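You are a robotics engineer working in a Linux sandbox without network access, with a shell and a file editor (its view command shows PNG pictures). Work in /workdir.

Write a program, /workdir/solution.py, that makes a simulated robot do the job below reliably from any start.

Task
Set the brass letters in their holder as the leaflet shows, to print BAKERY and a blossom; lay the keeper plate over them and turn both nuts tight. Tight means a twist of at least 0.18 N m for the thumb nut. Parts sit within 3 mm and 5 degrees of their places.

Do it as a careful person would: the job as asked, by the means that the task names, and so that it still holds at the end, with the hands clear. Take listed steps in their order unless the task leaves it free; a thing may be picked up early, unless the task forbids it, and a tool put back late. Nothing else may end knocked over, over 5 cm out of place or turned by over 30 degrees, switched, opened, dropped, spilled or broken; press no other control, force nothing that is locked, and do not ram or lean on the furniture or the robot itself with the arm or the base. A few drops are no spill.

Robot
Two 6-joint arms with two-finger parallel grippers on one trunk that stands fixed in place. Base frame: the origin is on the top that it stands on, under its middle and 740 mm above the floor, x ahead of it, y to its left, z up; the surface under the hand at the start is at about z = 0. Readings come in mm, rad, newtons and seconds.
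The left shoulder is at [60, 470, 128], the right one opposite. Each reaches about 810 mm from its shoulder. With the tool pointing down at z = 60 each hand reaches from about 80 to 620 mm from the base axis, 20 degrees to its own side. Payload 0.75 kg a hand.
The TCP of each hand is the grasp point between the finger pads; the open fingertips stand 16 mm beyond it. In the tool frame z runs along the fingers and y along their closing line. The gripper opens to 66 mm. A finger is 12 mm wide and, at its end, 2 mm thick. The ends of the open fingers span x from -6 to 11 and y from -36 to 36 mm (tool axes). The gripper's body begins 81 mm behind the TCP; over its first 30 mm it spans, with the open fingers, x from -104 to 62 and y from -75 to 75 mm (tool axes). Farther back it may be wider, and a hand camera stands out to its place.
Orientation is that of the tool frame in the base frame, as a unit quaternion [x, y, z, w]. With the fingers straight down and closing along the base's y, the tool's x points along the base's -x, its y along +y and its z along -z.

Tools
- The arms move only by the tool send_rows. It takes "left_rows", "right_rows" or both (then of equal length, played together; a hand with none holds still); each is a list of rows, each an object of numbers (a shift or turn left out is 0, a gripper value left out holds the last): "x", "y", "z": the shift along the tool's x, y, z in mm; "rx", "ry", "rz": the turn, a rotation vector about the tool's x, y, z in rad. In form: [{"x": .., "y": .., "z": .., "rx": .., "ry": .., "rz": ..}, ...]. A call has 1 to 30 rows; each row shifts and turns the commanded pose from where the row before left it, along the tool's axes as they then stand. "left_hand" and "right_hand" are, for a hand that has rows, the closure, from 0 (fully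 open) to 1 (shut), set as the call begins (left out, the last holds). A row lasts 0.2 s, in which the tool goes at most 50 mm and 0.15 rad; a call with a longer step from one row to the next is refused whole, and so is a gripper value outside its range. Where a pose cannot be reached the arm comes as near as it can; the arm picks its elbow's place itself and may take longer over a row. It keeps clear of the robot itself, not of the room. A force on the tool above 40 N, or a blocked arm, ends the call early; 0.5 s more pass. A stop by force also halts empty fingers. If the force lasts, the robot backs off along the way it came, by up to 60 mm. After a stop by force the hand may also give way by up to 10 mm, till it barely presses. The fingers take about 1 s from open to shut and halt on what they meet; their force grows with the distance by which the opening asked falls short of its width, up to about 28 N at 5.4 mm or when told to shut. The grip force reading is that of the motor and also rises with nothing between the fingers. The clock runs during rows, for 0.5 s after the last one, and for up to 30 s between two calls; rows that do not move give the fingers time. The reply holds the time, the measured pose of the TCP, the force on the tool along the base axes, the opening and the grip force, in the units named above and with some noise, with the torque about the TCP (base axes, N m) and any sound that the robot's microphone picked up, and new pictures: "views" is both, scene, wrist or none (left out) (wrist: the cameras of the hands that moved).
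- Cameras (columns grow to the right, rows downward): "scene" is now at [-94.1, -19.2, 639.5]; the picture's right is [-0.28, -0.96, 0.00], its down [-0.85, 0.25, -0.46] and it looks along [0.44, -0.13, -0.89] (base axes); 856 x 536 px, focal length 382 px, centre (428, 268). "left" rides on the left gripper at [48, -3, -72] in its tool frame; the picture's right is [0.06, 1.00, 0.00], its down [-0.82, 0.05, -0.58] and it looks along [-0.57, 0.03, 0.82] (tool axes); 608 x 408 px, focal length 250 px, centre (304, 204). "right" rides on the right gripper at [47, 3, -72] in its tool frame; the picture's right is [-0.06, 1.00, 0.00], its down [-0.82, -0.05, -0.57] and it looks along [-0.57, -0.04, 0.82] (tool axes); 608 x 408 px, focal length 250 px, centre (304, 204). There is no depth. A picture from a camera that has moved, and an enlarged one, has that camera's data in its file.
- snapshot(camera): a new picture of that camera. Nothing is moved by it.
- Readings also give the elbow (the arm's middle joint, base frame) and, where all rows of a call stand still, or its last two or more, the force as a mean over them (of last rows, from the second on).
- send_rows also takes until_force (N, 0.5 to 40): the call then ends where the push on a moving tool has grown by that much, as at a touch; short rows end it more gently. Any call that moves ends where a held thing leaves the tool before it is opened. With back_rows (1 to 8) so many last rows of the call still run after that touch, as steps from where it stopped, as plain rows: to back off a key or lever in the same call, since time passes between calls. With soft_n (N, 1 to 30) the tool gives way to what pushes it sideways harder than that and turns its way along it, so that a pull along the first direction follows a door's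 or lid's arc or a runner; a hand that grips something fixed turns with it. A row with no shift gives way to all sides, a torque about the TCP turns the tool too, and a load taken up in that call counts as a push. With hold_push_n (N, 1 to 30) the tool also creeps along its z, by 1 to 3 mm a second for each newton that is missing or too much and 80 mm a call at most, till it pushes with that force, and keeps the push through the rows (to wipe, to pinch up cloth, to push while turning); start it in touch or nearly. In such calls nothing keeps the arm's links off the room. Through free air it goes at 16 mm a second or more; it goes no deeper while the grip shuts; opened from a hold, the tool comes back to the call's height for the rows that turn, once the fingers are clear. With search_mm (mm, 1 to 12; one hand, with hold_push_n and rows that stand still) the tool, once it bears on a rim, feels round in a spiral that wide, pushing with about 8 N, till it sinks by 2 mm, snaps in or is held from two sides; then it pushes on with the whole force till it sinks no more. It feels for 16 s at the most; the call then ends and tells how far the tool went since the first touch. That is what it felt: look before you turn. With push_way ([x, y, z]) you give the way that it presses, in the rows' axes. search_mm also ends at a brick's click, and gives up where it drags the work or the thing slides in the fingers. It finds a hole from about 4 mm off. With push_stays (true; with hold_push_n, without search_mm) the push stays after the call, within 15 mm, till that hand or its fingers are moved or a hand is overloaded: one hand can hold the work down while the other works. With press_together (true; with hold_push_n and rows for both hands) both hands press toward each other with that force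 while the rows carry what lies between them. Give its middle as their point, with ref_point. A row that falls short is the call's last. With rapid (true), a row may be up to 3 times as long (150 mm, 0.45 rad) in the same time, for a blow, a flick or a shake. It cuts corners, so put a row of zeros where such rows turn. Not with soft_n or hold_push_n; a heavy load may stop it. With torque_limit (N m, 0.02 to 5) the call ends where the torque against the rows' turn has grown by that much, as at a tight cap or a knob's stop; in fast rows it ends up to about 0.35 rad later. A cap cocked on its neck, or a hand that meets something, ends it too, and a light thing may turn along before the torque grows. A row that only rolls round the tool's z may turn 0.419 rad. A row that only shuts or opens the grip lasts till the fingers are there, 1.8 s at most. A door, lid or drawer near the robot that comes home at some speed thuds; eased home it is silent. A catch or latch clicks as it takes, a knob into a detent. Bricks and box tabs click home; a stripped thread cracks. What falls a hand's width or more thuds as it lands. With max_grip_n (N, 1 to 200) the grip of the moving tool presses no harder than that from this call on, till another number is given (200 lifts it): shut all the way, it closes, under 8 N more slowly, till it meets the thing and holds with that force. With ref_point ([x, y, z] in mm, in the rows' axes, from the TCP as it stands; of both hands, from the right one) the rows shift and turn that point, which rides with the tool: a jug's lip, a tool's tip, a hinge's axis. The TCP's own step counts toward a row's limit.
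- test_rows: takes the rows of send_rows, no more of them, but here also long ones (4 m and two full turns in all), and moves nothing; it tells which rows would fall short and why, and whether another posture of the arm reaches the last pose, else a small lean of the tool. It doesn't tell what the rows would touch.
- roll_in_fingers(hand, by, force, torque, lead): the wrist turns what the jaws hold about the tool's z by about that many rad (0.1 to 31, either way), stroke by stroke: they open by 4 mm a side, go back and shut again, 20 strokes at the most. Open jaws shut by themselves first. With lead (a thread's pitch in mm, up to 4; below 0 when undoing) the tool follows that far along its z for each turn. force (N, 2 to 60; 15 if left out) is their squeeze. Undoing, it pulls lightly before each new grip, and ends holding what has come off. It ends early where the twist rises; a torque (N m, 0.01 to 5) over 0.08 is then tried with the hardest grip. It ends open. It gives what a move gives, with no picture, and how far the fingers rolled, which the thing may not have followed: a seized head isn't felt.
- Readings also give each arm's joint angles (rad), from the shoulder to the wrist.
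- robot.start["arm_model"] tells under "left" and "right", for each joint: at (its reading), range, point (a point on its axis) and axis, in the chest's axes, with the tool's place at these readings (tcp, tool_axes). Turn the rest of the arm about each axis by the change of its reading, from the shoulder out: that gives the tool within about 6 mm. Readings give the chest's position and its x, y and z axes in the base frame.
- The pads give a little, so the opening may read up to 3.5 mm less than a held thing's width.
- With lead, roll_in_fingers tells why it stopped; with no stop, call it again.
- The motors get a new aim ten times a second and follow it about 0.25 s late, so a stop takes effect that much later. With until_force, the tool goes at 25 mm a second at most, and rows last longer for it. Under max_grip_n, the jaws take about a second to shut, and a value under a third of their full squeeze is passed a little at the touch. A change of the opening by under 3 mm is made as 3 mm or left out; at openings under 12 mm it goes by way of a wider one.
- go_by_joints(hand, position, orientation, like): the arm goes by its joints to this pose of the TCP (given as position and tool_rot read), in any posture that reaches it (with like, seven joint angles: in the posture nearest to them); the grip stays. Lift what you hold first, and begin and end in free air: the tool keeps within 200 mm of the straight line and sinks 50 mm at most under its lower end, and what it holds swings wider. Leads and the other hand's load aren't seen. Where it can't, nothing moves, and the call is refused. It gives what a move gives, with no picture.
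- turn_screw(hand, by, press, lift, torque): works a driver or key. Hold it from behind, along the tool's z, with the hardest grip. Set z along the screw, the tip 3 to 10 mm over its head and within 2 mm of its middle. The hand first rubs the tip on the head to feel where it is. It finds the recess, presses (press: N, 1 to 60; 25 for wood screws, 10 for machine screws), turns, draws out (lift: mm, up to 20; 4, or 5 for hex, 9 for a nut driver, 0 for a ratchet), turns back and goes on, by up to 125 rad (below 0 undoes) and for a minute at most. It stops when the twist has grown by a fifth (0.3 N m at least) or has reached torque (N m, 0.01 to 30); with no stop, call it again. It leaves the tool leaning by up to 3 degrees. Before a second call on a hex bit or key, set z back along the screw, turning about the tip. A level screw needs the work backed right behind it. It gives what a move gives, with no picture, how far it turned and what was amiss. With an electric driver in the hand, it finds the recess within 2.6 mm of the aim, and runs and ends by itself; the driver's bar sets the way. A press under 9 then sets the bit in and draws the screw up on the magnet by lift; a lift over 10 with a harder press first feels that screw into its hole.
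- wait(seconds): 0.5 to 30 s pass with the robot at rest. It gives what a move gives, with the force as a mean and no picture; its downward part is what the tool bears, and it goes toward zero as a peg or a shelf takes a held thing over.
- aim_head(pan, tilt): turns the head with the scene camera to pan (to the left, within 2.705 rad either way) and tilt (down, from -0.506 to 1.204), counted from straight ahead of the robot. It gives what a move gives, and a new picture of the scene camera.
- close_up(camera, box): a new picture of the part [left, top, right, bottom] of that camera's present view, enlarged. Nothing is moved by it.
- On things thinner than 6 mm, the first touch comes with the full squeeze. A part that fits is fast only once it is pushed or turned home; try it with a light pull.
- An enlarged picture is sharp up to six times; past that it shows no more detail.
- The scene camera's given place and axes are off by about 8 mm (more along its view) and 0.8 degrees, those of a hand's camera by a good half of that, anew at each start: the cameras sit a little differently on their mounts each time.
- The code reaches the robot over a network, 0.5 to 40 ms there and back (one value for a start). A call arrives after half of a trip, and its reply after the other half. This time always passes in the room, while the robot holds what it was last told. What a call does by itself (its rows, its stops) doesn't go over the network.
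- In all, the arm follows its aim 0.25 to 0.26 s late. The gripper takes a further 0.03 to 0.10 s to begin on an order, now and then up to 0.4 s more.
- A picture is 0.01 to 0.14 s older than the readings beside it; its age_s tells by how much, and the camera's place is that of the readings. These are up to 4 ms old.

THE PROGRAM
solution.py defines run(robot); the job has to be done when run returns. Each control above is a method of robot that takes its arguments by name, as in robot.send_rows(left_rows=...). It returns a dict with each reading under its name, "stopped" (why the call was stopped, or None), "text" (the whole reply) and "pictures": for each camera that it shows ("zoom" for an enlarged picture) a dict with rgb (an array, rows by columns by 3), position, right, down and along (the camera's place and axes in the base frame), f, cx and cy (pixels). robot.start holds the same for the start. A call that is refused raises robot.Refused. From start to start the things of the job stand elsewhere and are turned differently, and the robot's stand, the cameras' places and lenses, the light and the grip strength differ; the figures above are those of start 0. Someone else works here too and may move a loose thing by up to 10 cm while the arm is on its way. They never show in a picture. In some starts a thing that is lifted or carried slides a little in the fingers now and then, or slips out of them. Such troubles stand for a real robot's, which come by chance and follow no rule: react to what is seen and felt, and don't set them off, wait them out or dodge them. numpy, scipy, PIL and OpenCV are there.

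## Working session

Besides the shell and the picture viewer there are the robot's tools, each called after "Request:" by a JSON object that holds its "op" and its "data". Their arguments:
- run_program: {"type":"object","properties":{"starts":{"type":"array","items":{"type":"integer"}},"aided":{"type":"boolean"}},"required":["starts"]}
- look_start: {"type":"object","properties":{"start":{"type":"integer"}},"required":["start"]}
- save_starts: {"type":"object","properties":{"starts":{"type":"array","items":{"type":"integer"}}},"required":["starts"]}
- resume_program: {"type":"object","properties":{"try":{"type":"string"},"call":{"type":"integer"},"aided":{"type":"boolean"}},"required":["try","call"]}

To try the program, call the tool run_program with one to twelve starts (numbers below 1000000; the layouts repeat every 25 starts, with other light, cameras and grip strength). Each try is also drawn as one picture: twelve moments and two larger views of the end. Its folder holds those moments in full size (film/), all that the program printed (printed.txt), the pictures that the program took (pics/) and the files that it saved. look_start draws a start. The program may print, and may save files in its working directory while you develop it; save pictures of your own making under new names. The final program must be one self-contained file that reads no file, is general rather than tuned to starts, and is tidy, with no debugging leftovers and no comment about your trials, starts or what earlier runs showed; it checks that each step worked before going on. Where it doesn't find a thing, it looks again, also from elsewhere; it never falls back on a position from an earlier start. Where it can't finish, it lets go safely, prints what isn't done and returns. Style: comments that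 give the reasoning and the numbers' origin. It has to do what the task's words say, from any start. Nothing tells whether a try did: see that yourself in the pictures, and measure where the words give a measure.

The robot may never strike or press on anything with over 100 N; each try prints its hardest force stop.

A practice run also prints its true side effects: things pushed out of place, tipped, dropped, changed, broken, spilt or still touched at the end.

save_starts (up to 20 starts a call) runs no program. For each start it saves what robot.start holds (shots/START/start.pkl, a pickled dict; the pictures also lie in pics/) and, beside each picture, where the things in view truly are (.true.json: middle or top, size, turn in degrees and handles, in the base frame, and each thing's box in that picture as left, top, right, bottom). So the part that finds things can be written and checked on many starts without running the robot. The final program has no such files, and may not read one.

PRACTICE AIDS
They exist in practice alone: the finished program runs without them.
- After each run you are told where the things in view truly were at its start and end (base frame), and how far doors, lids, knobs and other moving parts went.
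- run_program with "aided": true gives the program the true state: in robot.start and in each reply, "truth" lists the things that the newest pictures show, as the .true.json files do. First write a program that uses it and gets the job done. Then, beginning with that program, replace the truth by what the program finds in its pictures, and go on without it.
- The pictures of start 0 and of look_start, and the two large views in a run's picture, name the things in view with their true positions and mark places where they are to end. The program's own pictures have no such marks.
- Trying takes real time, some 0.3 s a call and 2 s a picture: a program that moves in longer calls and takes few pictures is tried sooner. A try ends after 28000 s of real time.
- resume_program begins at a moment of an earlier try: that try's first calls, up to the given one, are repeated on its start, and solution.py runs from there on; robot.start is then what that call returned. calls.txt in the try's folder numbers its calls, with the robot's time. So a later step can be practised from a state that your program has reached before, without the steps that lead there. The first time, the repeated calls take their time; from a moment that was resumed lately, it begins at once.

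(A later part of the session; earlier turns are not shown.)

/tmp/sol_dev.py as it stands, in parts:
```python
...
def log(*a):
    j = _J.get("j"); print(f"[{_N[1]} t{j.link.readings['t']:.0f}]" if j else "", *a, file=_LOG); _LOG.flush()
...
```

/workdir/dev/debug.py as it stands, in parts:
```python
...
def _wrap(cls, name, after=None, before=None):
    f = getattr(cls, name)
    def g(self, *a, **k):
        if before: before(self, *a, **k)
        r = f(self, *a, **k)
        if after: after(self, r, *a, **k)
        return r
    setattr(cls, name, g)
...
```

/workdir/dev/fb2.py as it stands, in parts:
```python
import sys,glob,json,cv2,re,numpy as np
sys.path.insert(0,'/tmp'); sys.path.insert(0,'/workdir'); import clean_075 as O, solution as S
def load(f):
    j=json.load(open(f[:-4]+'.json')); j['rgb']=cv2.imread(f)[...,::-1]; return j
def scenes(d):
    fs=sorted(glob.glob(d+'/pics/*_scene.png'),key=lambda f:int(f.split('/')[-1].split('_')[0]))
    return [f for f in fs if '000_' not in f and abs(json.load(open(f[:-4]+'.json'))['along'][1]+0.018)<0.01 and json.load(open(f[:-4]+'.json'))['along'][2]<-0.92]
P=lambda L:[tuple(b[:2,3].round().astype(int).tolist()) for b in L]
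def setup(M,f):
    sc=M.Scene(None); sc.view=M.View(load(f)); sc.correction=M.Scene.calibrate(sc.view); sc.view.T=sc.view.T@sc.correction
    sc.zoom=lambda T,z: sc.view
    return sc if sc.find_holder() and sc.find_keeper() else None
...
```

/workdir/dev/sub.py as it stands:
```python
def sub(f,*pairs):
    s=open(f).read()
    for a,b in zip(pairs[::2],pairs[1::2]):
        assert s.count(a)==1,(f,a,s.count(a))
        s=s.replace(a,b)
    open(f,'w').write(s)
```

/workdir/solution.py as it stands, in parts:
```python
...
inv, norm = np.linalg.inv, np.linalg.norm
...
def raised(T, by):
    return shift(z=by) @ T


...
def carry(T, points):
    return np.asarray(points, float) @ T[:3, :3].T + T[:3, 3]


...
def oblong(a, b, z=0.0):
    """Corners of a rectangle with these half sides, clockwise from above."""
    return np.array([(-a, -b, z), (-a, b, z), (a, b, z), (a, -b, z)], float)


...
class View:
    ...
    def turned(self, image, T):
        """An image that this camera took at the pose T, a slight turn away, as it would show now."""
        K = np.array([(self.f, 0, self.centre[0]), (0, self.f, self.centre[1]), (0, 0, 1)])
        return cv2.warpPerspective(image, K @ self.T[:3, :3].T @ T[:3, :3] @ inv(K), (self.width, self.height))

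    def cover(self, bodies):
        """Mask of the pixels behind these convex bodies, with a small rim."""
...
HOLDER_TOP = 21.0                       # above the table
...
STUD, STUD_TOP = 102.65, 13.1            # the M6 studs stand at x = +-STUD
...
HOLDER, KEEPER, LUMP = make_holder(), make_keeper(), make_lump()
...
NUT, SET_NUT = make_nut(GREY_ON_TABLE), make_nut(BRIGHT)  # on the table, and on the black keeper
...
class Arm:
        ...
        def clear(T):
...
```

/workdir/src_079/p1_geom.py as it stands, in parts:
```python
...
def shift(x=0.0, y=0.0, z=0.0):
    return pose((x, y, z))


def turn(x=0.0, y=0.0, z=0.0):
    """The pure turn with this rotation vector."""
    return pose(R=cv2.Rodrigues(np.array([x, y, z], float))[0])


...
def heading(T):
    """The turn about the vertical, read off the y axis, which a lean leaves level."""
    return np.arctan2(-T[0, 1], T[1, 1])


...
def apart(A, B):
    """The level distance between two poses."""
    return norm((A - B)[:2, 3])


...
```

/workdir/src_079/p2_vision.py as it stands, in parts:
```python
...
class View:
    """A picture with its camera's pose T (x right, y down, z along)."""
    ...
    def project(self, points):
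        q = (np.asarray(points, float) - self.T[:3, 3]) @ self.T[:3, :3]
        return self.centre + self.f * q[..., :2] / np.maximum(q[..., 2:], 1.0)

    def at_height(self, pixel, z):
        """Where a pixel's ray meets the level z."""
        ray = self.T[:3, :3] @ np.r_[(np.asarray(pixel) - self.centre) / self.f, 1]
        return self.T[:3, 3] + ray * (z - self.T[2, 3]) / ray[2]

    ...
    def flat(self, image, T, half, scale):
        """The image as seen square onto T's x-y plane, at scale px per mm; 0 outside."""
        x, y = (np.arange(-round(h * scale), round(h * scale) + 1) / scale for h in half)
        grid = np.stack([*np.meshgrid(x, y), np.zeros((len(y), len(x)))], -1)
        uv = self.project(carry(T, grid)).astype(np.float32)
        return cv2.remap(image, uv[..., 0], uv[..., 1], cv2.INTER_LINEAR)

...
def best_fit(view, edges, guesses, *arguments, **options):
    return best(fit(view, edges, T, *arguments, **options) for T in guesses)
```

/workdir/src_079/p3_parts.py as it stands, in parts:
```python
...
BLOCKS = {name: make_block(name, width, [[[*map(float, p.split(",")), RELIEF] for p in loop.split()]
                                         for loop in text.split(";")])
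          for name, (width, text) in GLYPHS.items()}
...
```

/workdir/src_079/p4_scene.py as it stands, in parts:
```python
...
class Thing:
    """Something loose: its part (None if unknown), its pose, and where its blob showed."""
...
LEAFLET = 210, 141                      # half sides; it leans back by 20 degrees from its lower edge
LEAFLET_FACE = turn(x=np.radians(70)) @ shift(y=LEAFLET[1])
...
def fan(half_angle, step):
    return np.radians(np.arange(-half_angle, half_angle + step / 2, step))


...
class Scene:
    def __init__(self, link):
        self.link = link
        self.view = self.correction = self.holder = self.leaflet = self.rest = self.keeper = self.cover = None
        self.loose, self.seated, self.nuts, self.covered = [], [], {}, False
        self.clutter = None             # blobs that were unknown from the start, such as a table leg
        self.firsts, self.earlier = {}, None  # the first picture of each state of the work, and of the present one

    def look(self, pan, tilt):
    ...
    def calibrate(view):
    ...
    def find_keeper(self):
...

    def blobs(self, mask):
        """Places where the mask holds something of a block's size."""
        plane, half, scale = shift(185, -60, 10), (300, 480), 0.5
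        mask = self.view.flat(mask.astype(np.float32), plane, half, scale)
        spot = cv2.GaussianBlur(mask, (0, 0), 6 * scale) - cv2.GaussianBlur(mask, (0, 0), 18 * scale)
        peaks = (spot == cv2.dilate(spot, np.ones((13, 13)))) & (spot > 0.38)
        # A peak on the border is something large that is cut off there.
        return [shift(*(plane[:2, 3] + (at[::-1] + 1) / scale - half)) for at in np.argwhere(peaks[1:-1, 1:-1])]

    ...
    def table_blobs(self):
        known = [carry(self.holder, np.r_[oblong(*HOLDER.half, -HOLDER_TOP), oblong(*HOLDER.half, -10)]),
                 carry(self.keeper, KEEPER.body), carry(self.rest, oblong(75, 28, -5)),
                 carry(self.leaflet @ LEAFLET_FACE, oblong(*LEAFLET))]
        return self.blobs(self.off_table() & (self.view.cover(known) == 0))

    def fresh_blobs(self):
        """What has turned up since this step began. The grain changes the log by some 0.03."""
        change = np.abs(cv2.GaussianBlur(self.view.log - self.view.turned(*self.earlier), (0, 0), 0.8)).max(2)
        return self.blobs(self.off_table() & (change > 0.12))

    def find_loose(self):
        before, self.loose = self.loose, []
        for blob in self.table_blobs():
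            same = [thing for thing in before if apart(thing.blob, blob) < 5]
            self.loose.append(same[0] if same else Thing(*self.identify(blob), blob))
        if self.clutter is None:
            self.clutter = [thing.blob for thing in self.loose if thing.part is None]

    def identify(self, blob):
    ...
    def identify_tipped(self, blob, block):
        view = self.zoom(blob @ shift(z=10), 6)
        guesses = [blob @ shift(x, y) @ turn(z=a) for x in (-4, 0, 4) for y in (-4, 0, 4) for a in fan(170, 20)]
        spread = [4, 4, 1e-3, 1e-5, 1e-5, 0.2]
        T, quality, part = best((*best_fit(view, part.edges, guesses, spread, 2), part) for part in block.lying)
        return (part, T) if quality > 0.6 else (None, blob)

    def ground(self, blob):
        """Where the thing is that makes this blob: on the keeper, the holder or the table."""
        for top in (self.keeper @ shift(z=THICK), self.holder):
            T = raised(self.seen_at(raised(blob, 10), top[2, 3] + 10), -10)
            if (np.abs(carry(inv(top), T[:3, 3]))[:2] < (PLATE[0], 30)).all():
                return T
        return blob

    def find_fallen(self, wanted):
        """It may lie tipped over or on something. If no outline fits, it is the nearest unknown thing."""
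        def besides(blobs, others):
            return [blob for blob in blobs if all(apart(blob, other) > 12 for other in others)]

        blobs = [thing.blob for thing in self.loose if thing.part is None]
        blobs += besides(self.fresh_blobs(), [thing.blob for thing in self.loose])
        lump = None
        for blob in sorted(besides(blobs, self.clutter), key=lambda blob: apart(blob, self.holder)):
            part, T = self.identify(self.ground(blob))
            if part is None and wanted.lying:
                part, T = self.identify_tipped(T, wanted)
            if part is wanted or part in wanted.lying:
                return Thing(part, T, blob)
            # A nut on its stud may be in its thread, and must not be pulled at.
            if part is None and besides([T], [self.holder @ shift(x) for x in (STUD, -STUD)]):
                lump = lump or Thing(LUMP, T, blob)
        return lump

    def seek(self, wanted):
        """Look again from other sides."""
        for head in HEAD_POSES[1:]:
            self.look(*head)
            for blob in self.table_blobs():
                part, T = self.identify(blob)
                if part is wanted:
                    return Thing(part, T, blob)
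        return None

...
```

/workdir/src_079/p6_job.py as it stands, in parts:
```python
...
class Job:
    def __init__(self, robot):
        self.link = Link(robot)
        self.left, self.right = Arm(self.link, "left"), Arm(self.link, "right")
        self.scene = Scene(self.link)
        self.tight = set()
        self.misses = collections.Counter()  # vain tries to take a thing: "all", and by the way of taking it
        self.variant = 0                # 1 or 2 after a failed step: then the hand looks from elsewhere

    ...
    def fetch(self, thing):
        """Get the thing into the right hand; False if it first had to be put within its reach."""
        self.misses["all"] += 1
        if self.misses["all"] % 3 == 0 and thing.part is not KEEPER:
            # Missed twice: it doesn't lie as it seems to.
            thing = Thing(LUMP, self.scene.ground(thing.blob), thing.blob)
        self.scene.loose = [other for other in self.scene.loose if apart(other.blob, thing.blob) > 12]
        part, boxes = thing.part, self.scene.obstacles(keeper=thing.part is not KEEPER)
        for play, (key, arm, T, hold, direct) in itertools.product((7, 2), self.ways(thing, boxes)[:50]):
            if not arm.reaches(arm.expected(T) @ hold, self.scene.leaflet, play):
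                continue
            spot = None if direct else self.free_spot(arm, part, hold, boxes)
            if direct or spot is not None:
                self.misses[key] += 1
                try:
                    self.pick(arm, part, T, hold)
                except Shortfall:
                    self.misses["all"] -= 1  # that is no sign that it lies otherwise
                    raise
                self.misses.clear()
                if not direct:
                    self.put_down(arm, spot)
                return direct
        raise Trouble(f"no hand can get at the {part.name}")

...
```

View /workdir/pics/a.png

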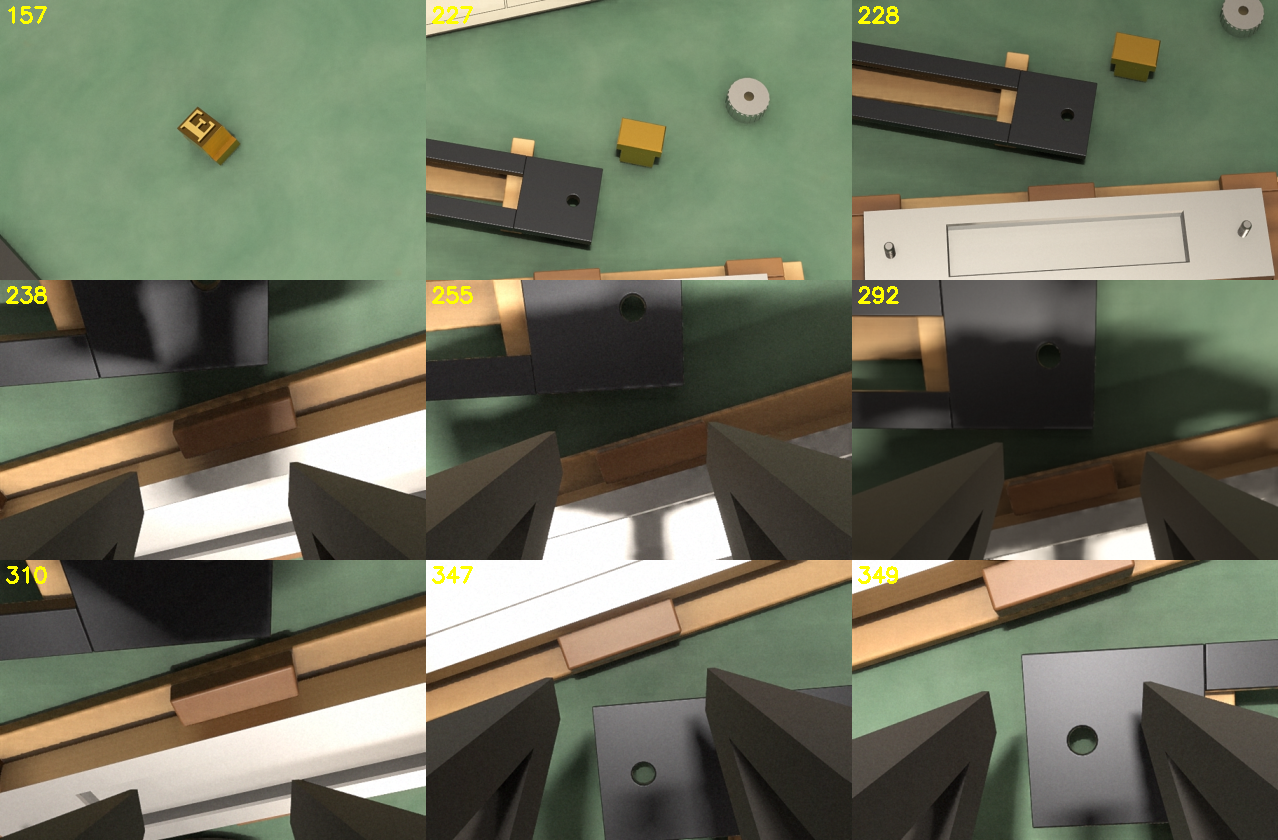

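```bash
cd /workdir && python - <<'E'
import sys; sys.argv=['x','zzz']
exec(open('dev/fb2.py').read())
fs=scenes('runs/079_start155'); sc=setup(S,fs[0]); v=S.View(load(fs[-1])); v.T=v.T@sc.correction
im=v.rgb[...,::-1].copy()
for (x0,x1,y0,y1),c in (((-115,485,-540,420),(0,0,255)),((-115,545,-660,540),(0,255,255))):
    cv2.polylines(im,[v.project(np.array([(x0,y0,10),(x1,y0,10),(x1,y1,10),(x0,y1,10)])).astype(np.int32)],True,c)
cv2.imwrite('pics/a.png',cv2.resize(im,None,fx=1.5,fy=1.5))
E
python - <<'E'
import json,glob
ys=[]
for s in range(25):
    for f in glob.glob(f'/workdir/shots/{s}/pics/*.true.json'):
        for t in json.load(open(f)):
            n=t['name']
            if ('letter' in n or 'blossom' in n or 'nut' in n) and n[7] not in 'pf':
                c=t['centre']; ys.append((c[1],c[0],s,n[:8]))
ys=sorted(set(ys)); print(ys[:14]); print(ys[-10:]); print(sorted(ys,key=lambda t:-t[1])[:8])
E
```

```text
Traceback (most recent call last):
  File "<stdin>", line 6, in <module>
TypeError: string indices must be integers, not 'str'
```

View /workdir/pics/a.png

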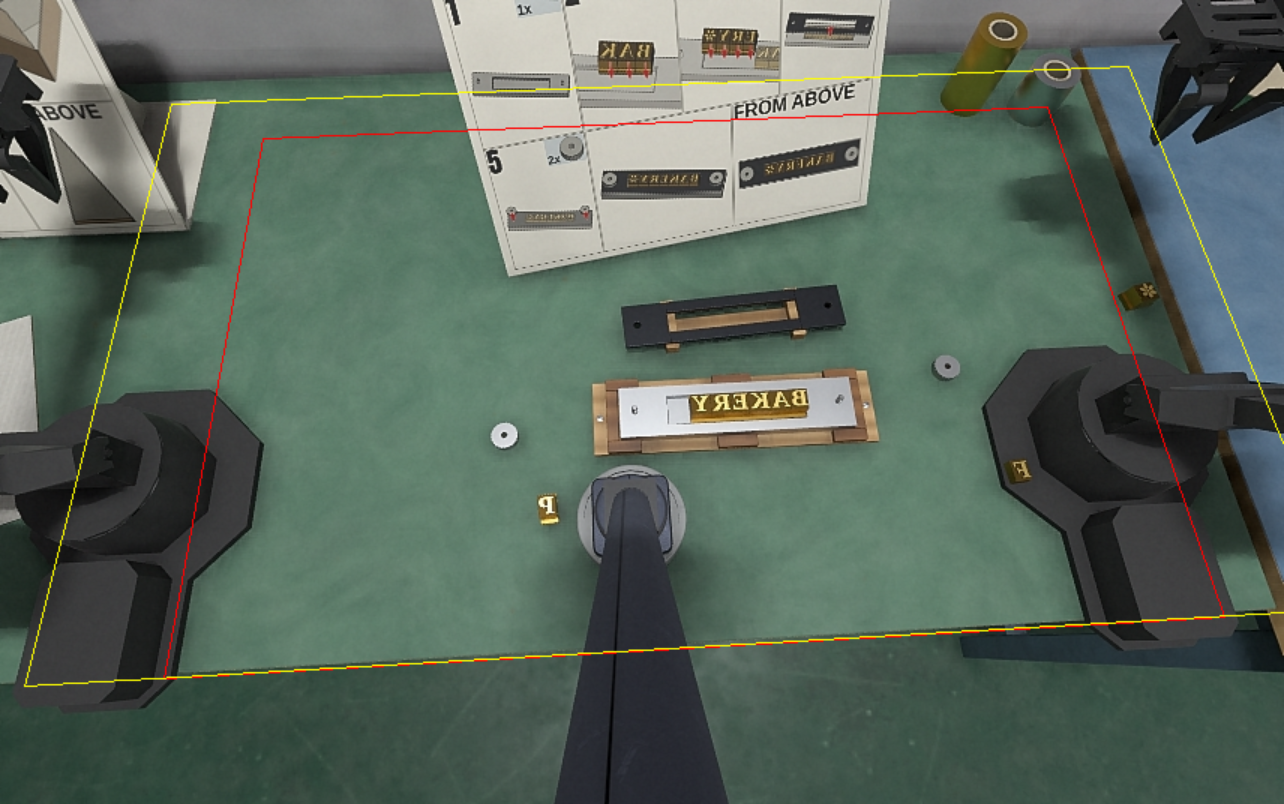

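```bash
cd /workdir && python - <<'E'
import json,glob
ys=[]
for s in range(25):
    for f in glob.glob(f'/workdir/shots/{s}/pics/*.true.json'):
        d=json.load(open(f)); d=d if isinstance(d,list) else d.get('things',d)
        for t in d:
            n=t['name']
            if ('letter' in n or 'blossom' in n or 'nut' in n) and n[7] not in 'pf':
                c=t['centre']; ys.append((c[1],c[0],s,n[:8]))
ys=sorted(set(ys)); print(ys[:12]); print(ys[-8:]); print(sorted(ys,key=lambda t:-t[1])[:6])
E
python - <<'E'
import sys; sys.argv=['x','zzz']
exec(open('/workdir/dev/fb2.py').read())
ims=[]
for d,k in (('079_start155',-1),('079_start148',-1),('060_start123',0),('079_start148',2),('062_start144',0),('056_start121',3)):
    fs=scenes('runs/'+d); v=S.View(load(fs[k])); v.T=v.T@S.Scene.calibrate(S.View(load(fs[0])))
    hue = cv2.GaussianBlur(v.log[..., [0, 2]] - v.log[..., [1]], (0, 0), 0.8)
    table = np.median(v.flat(hue, S.shift(180), (180, 330), 0.2).reshape(-1, 2), 0)
    b=(hue-table)[...,1]
    im=v.rgb[...,::-1].copy()//2; im[b<-0.25]=(255,128,0); im[b<-0.4]=(0,255,0); im[b<-0.55]=(0,0,255)
    ims.append(im[40:400,140:800]); print(d,table)
cv2.imwrite('pics/a.png',np.vstack([np.hstack(ims[i:i+2]) for i in (0,2,4)]))
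E
```

```text
[(-493.0, 188.0, 5, 'blossom '), (-477.0, 223.0, 0, 'letter r'), (-463.0, 213.0, 22, 'letter a'), (-452.0, 215.0, 16, 'thumb nu'), (-425.0, 215.0, 23, 'letter a'), (-424.0, 302.0, 9, 'thumb nu'), (-402.0, 200.0, 24, 'blossom '), (-396.0, 179.0, 2, 'letter a'), (-396.0, 218.0, 19, 'thumb nu'), (-389.0, 209.0, 15, 'letter r'), (-388.0, 234.0, 16, 'blossom '), (-386.0, 179.0, 13, 'thumb nu')]
[(304.0, 211.0, 23, 'letter e'), (310.0, 128.0, 20, 'letter y'), (333.0, 101.0, 0, 'thumb nu'), (334.0, 120.0, 2, 'letter k'), (341.0, 12.0, 14, 'letter y'), (351.0, 11.0, 7, 'letter e'), (353.0, 151.0, 1, 'thumb nu'), (355.0, 73.0, 12, 'letter y')]
[(-348.0, 422.0, 19, 'blossom '), (-153.0, 363.0, 12, 'letter r'), (-19.0, 358.0, 7, 'letter a'), (97.0, 350.0, 1, 'letter e'), (-191.0, 347.0, 9, 'letter a'), (-64.0, 346.0, 1, 'letter k')]
079_start155 [-0.2513683  -0.14612858]
079_start148 [-0.18920766 -0.24721844]
060_start123 [-0.35827726 -0.06585889]
079_start148 [-0.18901268 -0.2470223 ]
062_start144 [-0.22065692 -0.17008428]
056_start121 [-0.27782345 -0.09287113]
```

View /workdir/pics/a.png

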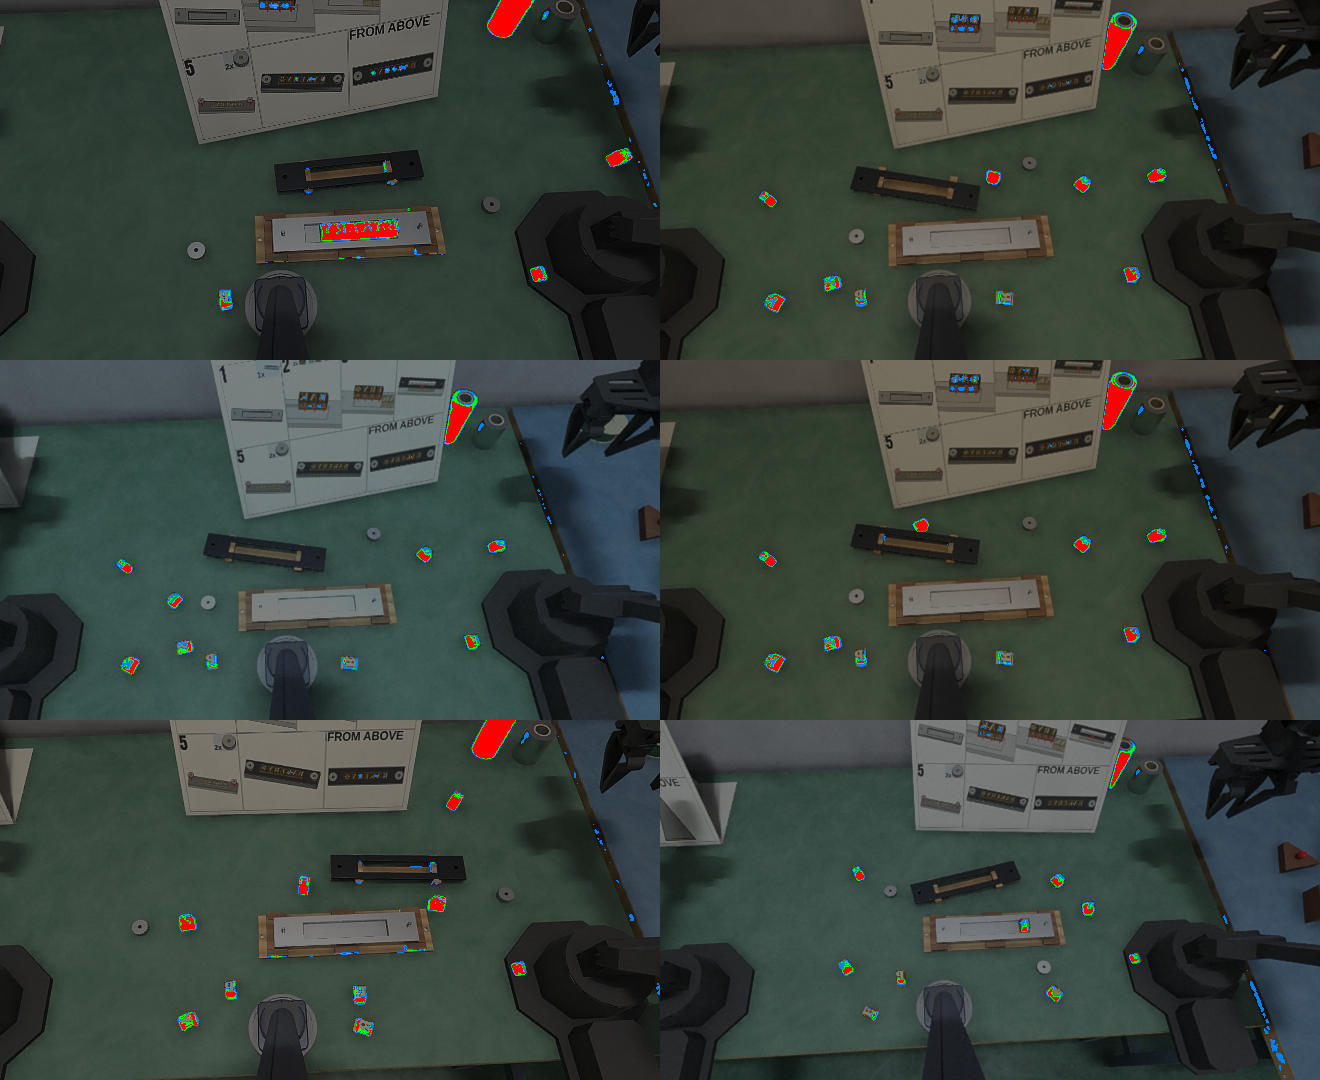

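```bash
cd /workdir && cat > dev/fb5.py <<'E'
import sys; sys.argv=['x','zzz']
exec(open('/workdir/dev/fb2.py').read())
d='runs/079_start148'; fs=scenes(d); print([f[-13:-10] for f in fs])
sc=setup(S,fs[0]); first=(sc.view.log,sc.view.T)
def at(k):
    sc.view=S.View(load(f'{d}/pics/{k:03d}_scene.png')); sc.view.T=sc.view.T@sc.correction; sc.earlier=first
    sc.zoom=lambda T,z: S.View(load(f'{d}/pics/{k+1:03d}_zoom.png'),sc.view.T); sc.find_keeper()
    print(k,'table',P(sc.table_blobs()),'fresh',P(sc.fresh_blobs()))
def tipped(k,blob,g=(-4,0,4)):
    view=S.View(load(f'{d}/pics/{k:03d}_zoom.png'),sc.view.T)
    guesses = [blob @ S.shift(x, y) @ S.turn(z=a) for x in g for y in g for a in S.fan(170, 20)]
    R=[S.best_fit(view, part.edges, guesses, [4, 4, 1e-3, 1e-5, 1e-5, 0.2], 2) for part in S.BLOCKS['B'].lying]
    print(k,blob[:3,3].round(),[(round(q,2),T[:2,3].round().tolist(),round(np.degrees(S.heading(T)))) for T,q in R])
if __name__=='__main__':
    at(89)
    for b in [b for b in sc.table_blobs()+sc.fresh_blobs() if S.apart(b,S.shift(265,-15))<30]:
        tipped(96,b); tipped(96,sc.ground(b))
    at(224)
    for b in [b for b in sc.table_blobs()+sc.fresh_blobs() if S.apart(b,S.shift(200,-90))<60]:
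        tipped(227 if b[0,3]>210 else 228,sc.ground(b))
E
python dev/fb5.py
```

```text
['015', '061', '089', '154', '224', '242', '259', '279', '296', '314', '336']
89 table [(217, -428), (29, -330), (207, -280), (257, -186), (3, -108), (269, 18), (17, 130), (127, 140), (47, 180), (19, 272), (213, 306)] fresh [(189, -30), (267, 20)]
224 table [(217, -428), (29, -330), (205, -280), (257, -186), (231, -114), (3, -108), (17, 130), (127, 140), (47, 180), (21, 272), (207, 300)] fresh [(231, -114), (177, -66), (229, -38), (255, 94), (215, 104)]
227 [ 231. -114.    0.] [(0.51, [235.0, -115.0], -16), (0.37, [229.0, -118.0], 165), (0.95, [228.0, -113.0], -106)]
227 [ 231. -114.    0.] [(0.51, [235.0, -115.0], -16), (0.37, [229.0, -118.0], 165), (0.95, [228.0, -113.0], -106)]
228 [168. -64.  19.] [(0.43, [165.0, -65.0], 166), (0.43, [167.0, -67.0], 166), (0.68, [169.0, -68.0], 166)]
227 [219. -37.  19.] [(0.42, [211.0, -28.0], 165), (0.27, [213.0, -33.0], -23), (0.52, [220.0, -31.0], -104)]
```

```bash
cd /workdir && python - <<'E'
s=open('dev/fb5.py').read().replace("if __name__=='__main__':","if 0:")
exec(s)
at(89)
for b in (S.shift(269,18),S.shift(267,20)):
    print(sc.ground(b)[:3,3].round())
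    tipped(96,b); tipped(96,sc.ground(b))
tipped(96,S.shift(269,18),(-8,-4,0,4,8))
for k in (92,94,95,96,98):
    v=S.View(load(f'{d}/pics/{k:03d}_zoom.png'),sc.view.T); print(k,v.at_height((v.width/2,v.height/2),10).round())
v=S.View(load(f'{d}/pics/096_zoom.png'),sc.view.T)
cv2.imwrite('pics/a.png',cv2.resize(v.rgb[130:400,230:630,::-1],None,fx=2.5,fy=2.5,interpolation=cv2.INTER_CUBIC))
E
```

```text
['015', '061', '089', '154', '224', '242', '259', '279', '296', '314', '336']
89 table [(217, -428), (29, -330), (207, -280), (257, -186), (3, -108), (269, 18), (17, 130), (127, 140), (47, 180), (19, 272), (213, 306)] fresh [(189, -30), (267, 20)]
[269.  18.   0.]
96 [269.  18.   0.] [(0.46, [264.0, 23.0], 24), (0.36, [263.0, 25.0], -156), (0.48, [261.0, 21.0], 113)]
96 [269.  18.   0.] [(0.46, [264.0, 23.0], 24), (0.36, [263.0, 25.0], -156), (0.48, [261.0, 21.0], 113)]
[267.  20.   0.]
96 [267.  20.   0.] [(0.48, [263.0, 23.0], 23), (0.36, [263.0, 25.0], -156), (0.49, [261.0, 21.0], 114)]
96 [267.  20.   0.] [(0.48, [263.0, 23.0], 23), (0.36, [263.0, 25.0], -156), (0.49, [261.0, 21.0], 114)]
96 [269.  18.   0.] [(0.48, [263.0, 23.0], 23), (0.36, [263.0, 25.0], -156), (0.49, [260.0, 21.0], 114)]
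92 [272.  19.  10.]
94 [190. -29.  10.]
95 [190. -29.  10.]
96 [272.  19.  10.]
98 [272.  19.  10.]
```

View /workdir/pics/a.png

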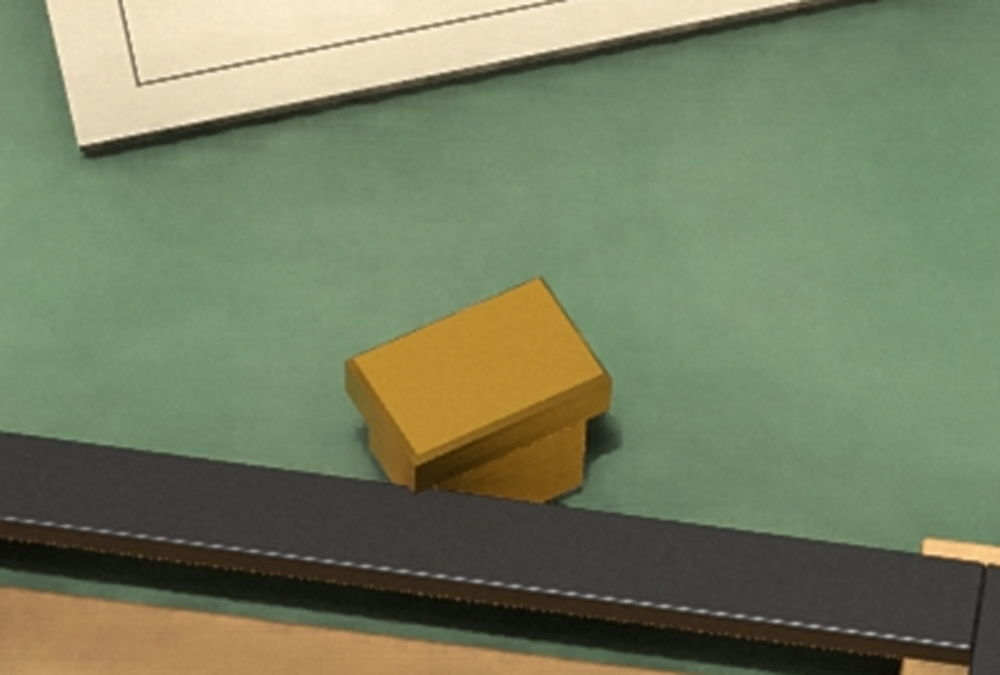

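```bash
cd /workdir && grep -n "    def blobs" -A92 src/p4_scene.py | sed -n 1,30p >/dev/null; python - <<'E'
exec(open('dev/sub.py').read())
s=open('src/p4_scene.py').read()
a=s.index('    def blobs(self, mask):'); b=s.index('    def find_loose(self):')
s=s[:a]+'''    def blobs(self, *masks):
        """Places where one of the masks holds something of a block's size."""
        plane, half, scale = shift(185, -70, 10), (300, 560), 0.5
        flats = [self.view.flat(mask.astype(np.float32), plane, half, scale) for mask in masks]
        spot = np.max([cv2.GaussianBlur(m, (0, 0), 6 * scale) - cv2.GaussianBlur(m, (0, 0), 18 * scale) for m in flats], 0)
        peaks = (spot == cv2.dilate(spot, np.ones((13, 13)))) & (spot > 0.38)
        # A peak on the border is something large that is cut off there.
        return [shift(*(plane[:2, 3] + (at[::-1] + 1) / scale - half)) for at in np.argwhere(peaks[1:-1, 1:-1])]

    def colours(self):
        """Masks of what hasn't the table's hue, and of brass, which lacks blue even more than wood does."""
        hue = cv2.GaussianBlur(self.view.log[..., [0, 2]] - self.view.log[..., [1]], (0, 0), 0.8)
        hue -= np.median(self.view.flat(hue, shift(180), (180, 330), 0.2).reshape(-1, 2), 0)
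        return norm(hue, axis=2) > 0.2, hue[..., 1] < -0.33

    def table_blobs(self):
        known = [carry(self.holder, np.r_[oblong(*HOLDER.half, -HOLDER_TOP), oblong(*HOLDER.half, -10)]),
                 carry(self.keeper, KEEPER.body), carry(self.rest, oblong(75, 28, -5)),
                 carry(self.leaflet @ LEAFLET_FACE, oblong(*LEAFLET))]
        return self.blobs(*self.colours() & (self.view.cover(known) == 0))

    def fresh_blobs(self):
        """What has turned up since this step began. The grain changes the log by some 0.03."""
        change = np.abs(cv2.GaussianBlur(self.view.log - self.view.turned(*self.earlier), (0, 0), 0.8)).max(2)
        return self.blobs(*self.colours() & (change > 0.12))

'''+s[b:]
a=s.index('    def find_fallen(self, wanted):'); b=s.index('    def seek(self, wanted):')
s=s[:a]+'''    def find_fallen(self, wanted):
        """It may lie tipped over or on something. If no outline fits, it is the likeliest unknown thing."""
        def besides(blobs, others):
            return [blob for blob in blobs if all(apart(blob, other) > 12 for other in others)]

        def doubt(thing):
            # A keeper that was only jolted makes new blobs too, and its corner looks like a block's.
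            share = self.view.flat(brass, raised(thing.blob, 10), (10, 10), 0.5).mean()
            tries = len(self.vain) - len(besides(self.vain, [thing.blob]))
            return ((share if wanted is NUT else -share) + 0.5 * (thing.part is LUMP) + 0.3 * tries
                    + apart(thing.blob, self.holder) / 2000)

        blobs = [thing.blob for thing in self.loose if thing.part is None]
        blobs += besides(self.fresh_blobs(), [thing.blob for thing in self.loose])
        brass, found = self.colours()[1].astype(np.float32), []
        for blob in besides(blobs, self.clutter):
            part, T = self.identify(self.ground(blob))
            if part is None and wanted.lying:
                part, T = self.identify_tipped(T, wanted)
            if part is wanted or part in wanted.lying:
                found.append(Thing(part, T, blob))
            # A nut on its stud may be in its thread, and must not be pulled at.
            elif part is None and besides([T], [self.holder @ shift(x) for x in (STUD, -STUD)]):
                found.append(Thing(LUMP, T, blob))
        return min(found, key=doubt, default=None)

'''+s[b:]
s=s.replace('''        self.clutter = None             # blobs that were unknown from the start, such as a table leg
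''','''        self.clutter = None             # blobs that were unknown from the start, such as a table leg
        self.vain = []                  # blobs that a hand went for since it last got hold of something
''')
open('src/p4_scene.py','w').write(s)
sub('src/p6_job.py',
'''        self.misses = collections.Counter()  # vain tries to take a thing: "all", and by the way of taking it''',
'''        self.misses = collections.Counter()  # vain tries to take a thing, by the way of taking it''',
'''        self.misses["all"] += 1
        if self.misses["all"] % 3 == 0 and thing.part is not KEEPER:''',
'''        self.scene.vain.append(thing.blob)
        if len(self.scene.vain) % 3 == 0 and thing.part is not KEEPER:''',
'''                    self.misses["all"] -= 1  # that is no sign that it lies otherwise''',
'''                    self.scene.vain.pop()  # that is no sign that it lies otherwise''',
'''                self.misses.clear()
''','''                self.misses.clear()
                self.scene.vain.clear()
''')
E
./build.sh; awk 'length>120' solution.py
```

```text
1621 lines
        spot = np.max([cv2.GaussianBlur(m, (0, 0), 6 * scale) - cv2.GaussianBlur(m, (0, 0), 18 * scale) for m in flats], 0)
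```

```bash
cd /workdir && python - <<'E'
exec(open('dev/sub.py').read())
sub('src/p4_scene.py',
'def blobs(self, *masks):','def blobs(self, masks):',
'''        flats = [self.view.flat(mask.astype(np.float32), plane, half, scale) for mask in masks]
        spot = np.max([cv2.GaussianBlur(m, (0, 0), 6 * scale) - cv2.GaussianBlur(m, (0, 0), 18 * scale) for m in flats], 0)
''','''        flat = self.view.flat(np.dstack(masks).astype(np.float32), plane, half, scale)
        spot = (cv2.GaussianBlur(flat, (0, 0), 6 * scale) - cv2.GaussianBlur(flat, (0, 0), 18 * scale)).max(2)
''',
'return norm(hue, axis=2) > 0.2, hue[..., 1] < -0.33','return np.array([norm(hue, axis=2) > 0.2, hue[..., 1] < -0.33])',
'self.blobs(*self.colours() & (self.view','self.blobs(self.colours() & (self.view',
'self.blobs(*self.colours() & (change','self.blobs(self.colours() & (change')
E
./build.sh; awk 'length>120' solution.py; sed -i 's/import clean_075 as O/import clean_079 as O/' dev/fb2.py; python - <<'E'
import os; os.chdir('/workdir')
s=open('dev/fb5.py').read().replace("if __name__=='__main__':","if 0:")
exec(s)
for k in (89,154,224,242):
    at(k); br=sc.colours()[1].astype(np.float32)
    print('   share',[(p,round(float(sc.view.flat(br,S.raised(b,10),(10,10),0.5).mean()),2)) for b in sc.fresh_blobs() for p in P([b])])
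print('   table share',[(p,round(float(sc.view.flat(br,S.raised(b,10),(10,10),0.5).mean()),2)) for b in sc.table_blobs() for p in P([b])])
fs=scenes('runs/079_start155'); sc=setup(S,fs[0]); sc.view=S.View(load(fs[-1])); sc.view.T=sc.view.T@sc.correction; print(P(sc.table_blobs()))
E
python dev/fb2.py 060 062 079 | sed 's/leaflet \[[^]]*\]//; s/ odd.*//'
```

```text
1621 lines
['015', '061', '089', '154', '224', '242', '259', '279', '296', '314', '336']
89 table [(215, -424), (29, -328), (205, -278), (257, -186), (3, -108), (269, 18), (17, 130), (127, 140), (47, 180), (19, 272), (213, 306)] fresh [(-29, -626), (389, -600), (297, -594), (399, -584), (443, -568), (247, -552), (381, -550), (189, -30), (265, 20)]
   share [((-29, -626), 0.0), ((389, -600), 0.0), ((297, -594), 0.0), ((399, -584), 0.0), ((443, -568), 0.0), ((247, -552), 0.0), ((381, -550), 0.0), ((189, -30), 0.0), ((265, 20), 0.97)]
154 table [(215, -424), (29, -330), (205, -278), (257, -186), (3, -108), (271, 18), (17, 130), (127, 140), (47, 178), (21, 272), (207, 300)] fresh [(-29, -624), (383, -604), (449, -572), (235, -558), (-15, -550), (383, -550), (413, -548), (265, 20)]
   share [((-29, -624), 0.0), ((383, -604), 0.0), ((449, -572), 0.0), ((235, -558), 0.0), ((-15, -550), 0.01), ((383, -550), 0.02), ((413, -548), 0.03), ((265, 20), 0.97)]
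224 table [(215, -424), (29, -330), (205, -278), (257, -186), (231, -114), (3, -108), (17, 130), (127, 140), (47, 180), (21, 272), (207, 300)] fresh [(379, -608), (447, -568), (473, -566), (249, -552), (385, -550), (231, -114), (177, -66), (229, -38), (255, 94), (215, 104)]
   share [((379, -608), 0.0), ((447, -568), 0.0), ((473, -566), 0.0), ((249, -552), 0.0), ((385, -550), 0.0), ((231, -114), 0.99), ((177, -66), 0.0), ((229, -38), 0.0), ((255, 94), 0.0), ((215, 104), 0.0)]
242 table [(215, -424), (29, -330), (205, -280), (257, -186), (231, -114), (3, -108), (17, 130), (129, 140), (47, 180), (21, 272), (207, 300)] fresh [(-67, -610), (457, -584), (399, -580), (-71, -566), (243, -554), (381, -550), (231, -114), (177, -66), (229, -38), (215, 104)]
   share [((-67, -610), 0.0), ((457, -584), 0.0), ((399, -580), 0.0), ((-71, -566), 0.0), ((243, -554), 0.0), ((381, -550), 0.0), ((231, -114), 0.99), ((177, -66), 0.0), ((229, -38), 0.0), ((215, 104), 0.0)]
   table share [((215, -424), 0.98), ((29, -330), 0.91), ((205, -280), 0.95), ((257, -186), 0.0), ((231, -114), 0.99), ((3, -108), 0.26), ((17, 130), 0.39), ((129, 140), 0.0), ((47, 180), 0.67), ((21, 272), 0.84), ((207, 300), 0.77)]
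[(-77, -600), (221, -572), (31, -384), (147, -338), (19, 82), (95, 124)]
060_start123  11 gone [] new []
060_start125  12 gone [] new [(81, -382)]
060_start126  12 gone [] new [(81, -384)]
060_start127  12 gone [] new [(81, -384)]
060_start128  14 gone [] new [(-35, -600), (-71, -588), (81, -384)]
060_start129  11 gone [] new []
060_start130  12 gone [(193, -502)] new [(-95, -600), (187, -488), (31, -382)]
060_start131  12 gone [] new []
060_start132  12 gone [(301, -264), (351, -20), (365, -18), (287, 134)] new [(297, -262), (355, -20), (281, 134)]
060_start133  11 gone [] new []
060_start134  12 gone [(119, -286), (143, -242)] new [(117, -282), (139, -240)]
060_start135  13 gone [] new [(11, -596), (81, -384)]
062_start136  14 gone [(225, 2), (119, 244)] new [(-91, -590), (81, -382), (221, 2), (117, 240)]
062_start137  12 gone [(293, -368), (69, 348)] new [(81, -382), (297, -372), (71, 352)]
runs/062_start138 none
062_start139  12 gone [(305, -368)] new [(301, -362)]
062_start140  11 gone [(213, -394), (-61, -60)] new [(207, -386), (-63, -48)]
062_start141  12 gone [(239, -288)] new [(81, -382), (233, -286)]
062_start142  12 gone [(281, -334), (261, 90)] new [(81, -384), (277, -330), (265, 92)]
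062_start143  12 gone [(55, 274)] new [(81, -382), (53, 270)]
062_start144  12 gone [(431, -354)] new [(81, -384)]
062_start145  15 gone [(129, 312)] new [(-43, -602), (-9, -596), (-75, -588), (81, -382), (125, 310)]
062_start146  12 gone [] new [(81, -384)]
062_start147  12 gone [] new [(81, -382)]
079_start148  11 gone [(217, -428)] new [(215, -424)]
079_start149  11 gone [(107, -332)] new [(109, -336)]
079_start150  13 gone [(181, 216)] new [(81, -382), (177, 214)]
079_start151  12 gone [(279, -312), (343, 96)] new [(81, -382), (275, -306), (347, 98)]
079_start152  14 gone [] new [(-45, -602), (-75, -590), (81, -384)]
079_start153  13 gone [] new [(81, -382)]
079_start154  11 gone [(289, -380), (209, -308), (47, -256)] new [(285, -374), (207, -304), (45, -252)]
079_start155  12 gone [(193, -502)] new [(-77, -600), (187, -488), (31, -384)]
079_start156  12 gone [] new []
079_start157  12 gone [(301, -264), (287, 134)] new [(297, -262), (279, 134)]
079_start158  11 gone [(243, 168)] new [(239, 166)]
079_start159  12 gone [(243, 196)] new [(249, 200)]
```

```bash
cd /workdir && python - <<'E'
exec(open('dev/sub.py').read())
sub('src/p4_scene.py',
'''            # A nut on its stud may be in its thread, and must not be pulled at.
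            elif part is None and besides([T], [self.holder @ shift(x) for x in (STUD, -STUD)]):
''','''            # Nothing is carried beyond the shoulders. A nut on its stud may be in its thread: it isn't pulled at.
            elif part is None and abs(T[1, 3]) < 500 and besides([T], [self.holder @ shift(x) for x in (STUD, -STUD)]):
''')
import base64,json
png=base64.b64encode(open('runs/079_start148/pics/015_scene.png','rb').read()).decode()
j=json.load(open('runs/079_start148/pics/015_scene.json'))
open('/tmp/pre148.py','w').write(f'''
import base64
_j={j!r}; _j["rgb"]=cv2.imdecode(np.frombuffer(base64.b64decode("{png}"),np.uint8),1)[...,::-1]
def _pre(s,r,*a):
    if not s.firsts:
        v=View(_j); s.firsts[(0,False,0)]=(v.log,v.T@s.correction); s.clutter=[]
_wrap(Scene,"look",_pre)
def _stop(s,r,*a):
    if len(s.seated)>=1: raise SystemExit
_wrap(Scene,"survey",_stop)
''')
E
./build.sh dev /tmp/pre148.py; awk 'length>120' src/*.py; grep -n "aim_head" runs/079_start155/calls.txt | sed -n 10,18p; cat brief.py | head -30
```

```text
1713 lines
282:282 462.5 s aim_head
310:310 509.1 s aim_head
322:322 524.0 s aim_head
325:325 528.0 s aim_head
330:330 531.9 s aim_head
335:335 535.5 s aim_head
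341:341 539.5 s aim_head
344:344 543.6 s aim_head
350:350 548.2 s aim_head
import sys,glob,re
for d in sorted(glob.glob(f'runs/{sys.argv[1]}*')):
    L=open(d+'/log.txt').read().split('\n'); out=[]; last=''; n=0; seated=''; qs=[]
    for l in L:
        m=re.match(r'\[(\d+) t(\d+)\] *(.*)',l)
        if not m:
            if l: out.append(l)
            continue
        c,t,x=m.groups()
        if x.startswith('PICK'): w=x.split(); out.append(f'|{c} {w[1][0].upper()}:{w[2][:3]}'); n=0
        elif x.startswith('settle'): n+=1
        elif x.startswith('PUT'): out.append('put')
        elif x.startswith('opening 0'): out.append(f's{n}'); n=0
        elif x.startswith('level') and 'load' in x: last=x.split('load')[1]
        elif x.startswith('DOWN'): out.append(f's{n}'+re.sub(r'\s+',' ',x[4:]).replace('[ ','[')); n=0
        elif x.startswith('TROUBLE') or x.startswith('reply') and '-r' in sys.argv: out.append(f'<<{c} {x[:150]}>>')
        elif x.startswith('NUT'): out.append(x)
        elif x.startswith('seated'): seated=x
        elif x.startswith('END'): out.append(f'END t{t} c{c} {x[4:12]}')
    print(d[5:],' '.join(out)); 
    if '-s' in sys.argv: print('  ',seated)
```

Request:
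{"op": "resume_program", "data": {"try": "079_start148", "call": 73, "aided": true}}

```text
start 148: the program ran to its end; ended at 747 s after 310 calls; force stops 0; side effects: none; picture: runs/080_start148/film.png
truly, at the start (base frame, mm): letter b block middle [135.0, 202.0, 12.0], turned -130.0 degrees; letter a block middle [215.0, -425.0, 12.0], turned 4.0 degrees; letter k block middle [20.0, 272.0, 12.0], turned -117.0 degrees; letter e block middle [211.0, 304.0, 12.0], turned 141.0 degrees; letter r block middle [3.0, -109.0, 12.0], turned 171.0 degrees; letter y block middle [46.0, 180.0, 12.0], turned -167.0 degrees; blossom block middle [206.0, -279.0, 12.0], turned 131.0 degrees; keeper plate middle [224.0, 32.0, 17.0], turned -101.0 degrees; thumb nut middle [128.0, 140.0, 5.0], turned -20.0 degrees; thumb nut middle [257.0, -186.0, 5.0], turned 94.0 degrees; leaflet middle [439.0, -118.0, 133.0], turned -80.0 degrees; keeper rest middle [224.0, 32.0, 7.0], turned -101.0 degrees; type holder middle [110.0, -60.0, 20.0], turned -90.0 degrees; letter p block middle [20.0, 130.0, 12.0], turned -86.0 degrees; gold foil reel middle [510.0, -390.0, 50.0], turned 90.0 degrees
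truly, at the end (base frame, mm): letter b block middle [109.0, -121.0, 26.0], turned -90.0 degrees; letter a block middle [215.0, -425.0, 12.0], turned 4.0 degrees; letter k block middle [20.0, 272.0, 12.0], turned -117.0 degrees; letter e block middle [211.0, 304.0, 12.0], turned 141.0 degrees; letter r block middle [3.0, -109.0, 12.0], turned 171.0 degrees; letter y block middle [46.0, 180.0, 12.0], turned -167.0 degrees; blossom block middle [206.0, -279.0, 12.0], turned 131.0 degrees; keeper plate middle [221.0, 33.0, 17.0], turned -102.0 degrees; thumb nut middle [128.0, 140.0, 5.0], turned -20.0 degrees; thumb nut middle [257.0, -186.0, 5.0], turned 94.0 degrees; silver foil reel middle [490.0, -470.0, 30.0], turned 90.0 degrees; gold foil reel middle [510.0, -390.0, 50.0], turned 90.0 degrees; cake slice blank right side middle [167.0, 693.0, 1.0], turned to -0.0 degrees (shut 90.0, open 0.0); letter f block middle [30.0, -330.0, 12.0], turned -85.0 degrees; cake slice blank right ear middle [59.0, 660.0, 1.0], turned to -0.0 degrees (shut 107.0, open 0.0); brown slice lid middle [257.0, -759.0, 16.0], turned -170.0 degrees
truly, parts that move: cake slice blank right side turns from 90 (shut) to 0 (open) degrees: -0 at the start, -0 to -0 on the way, -0 at the end; cake slice blank right ear turns from 107 (shut) to 0 (open) degrees: -0 at the start, -0 to -0 on the way, -0 at the end
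Trying again: the B is not where it was.
```

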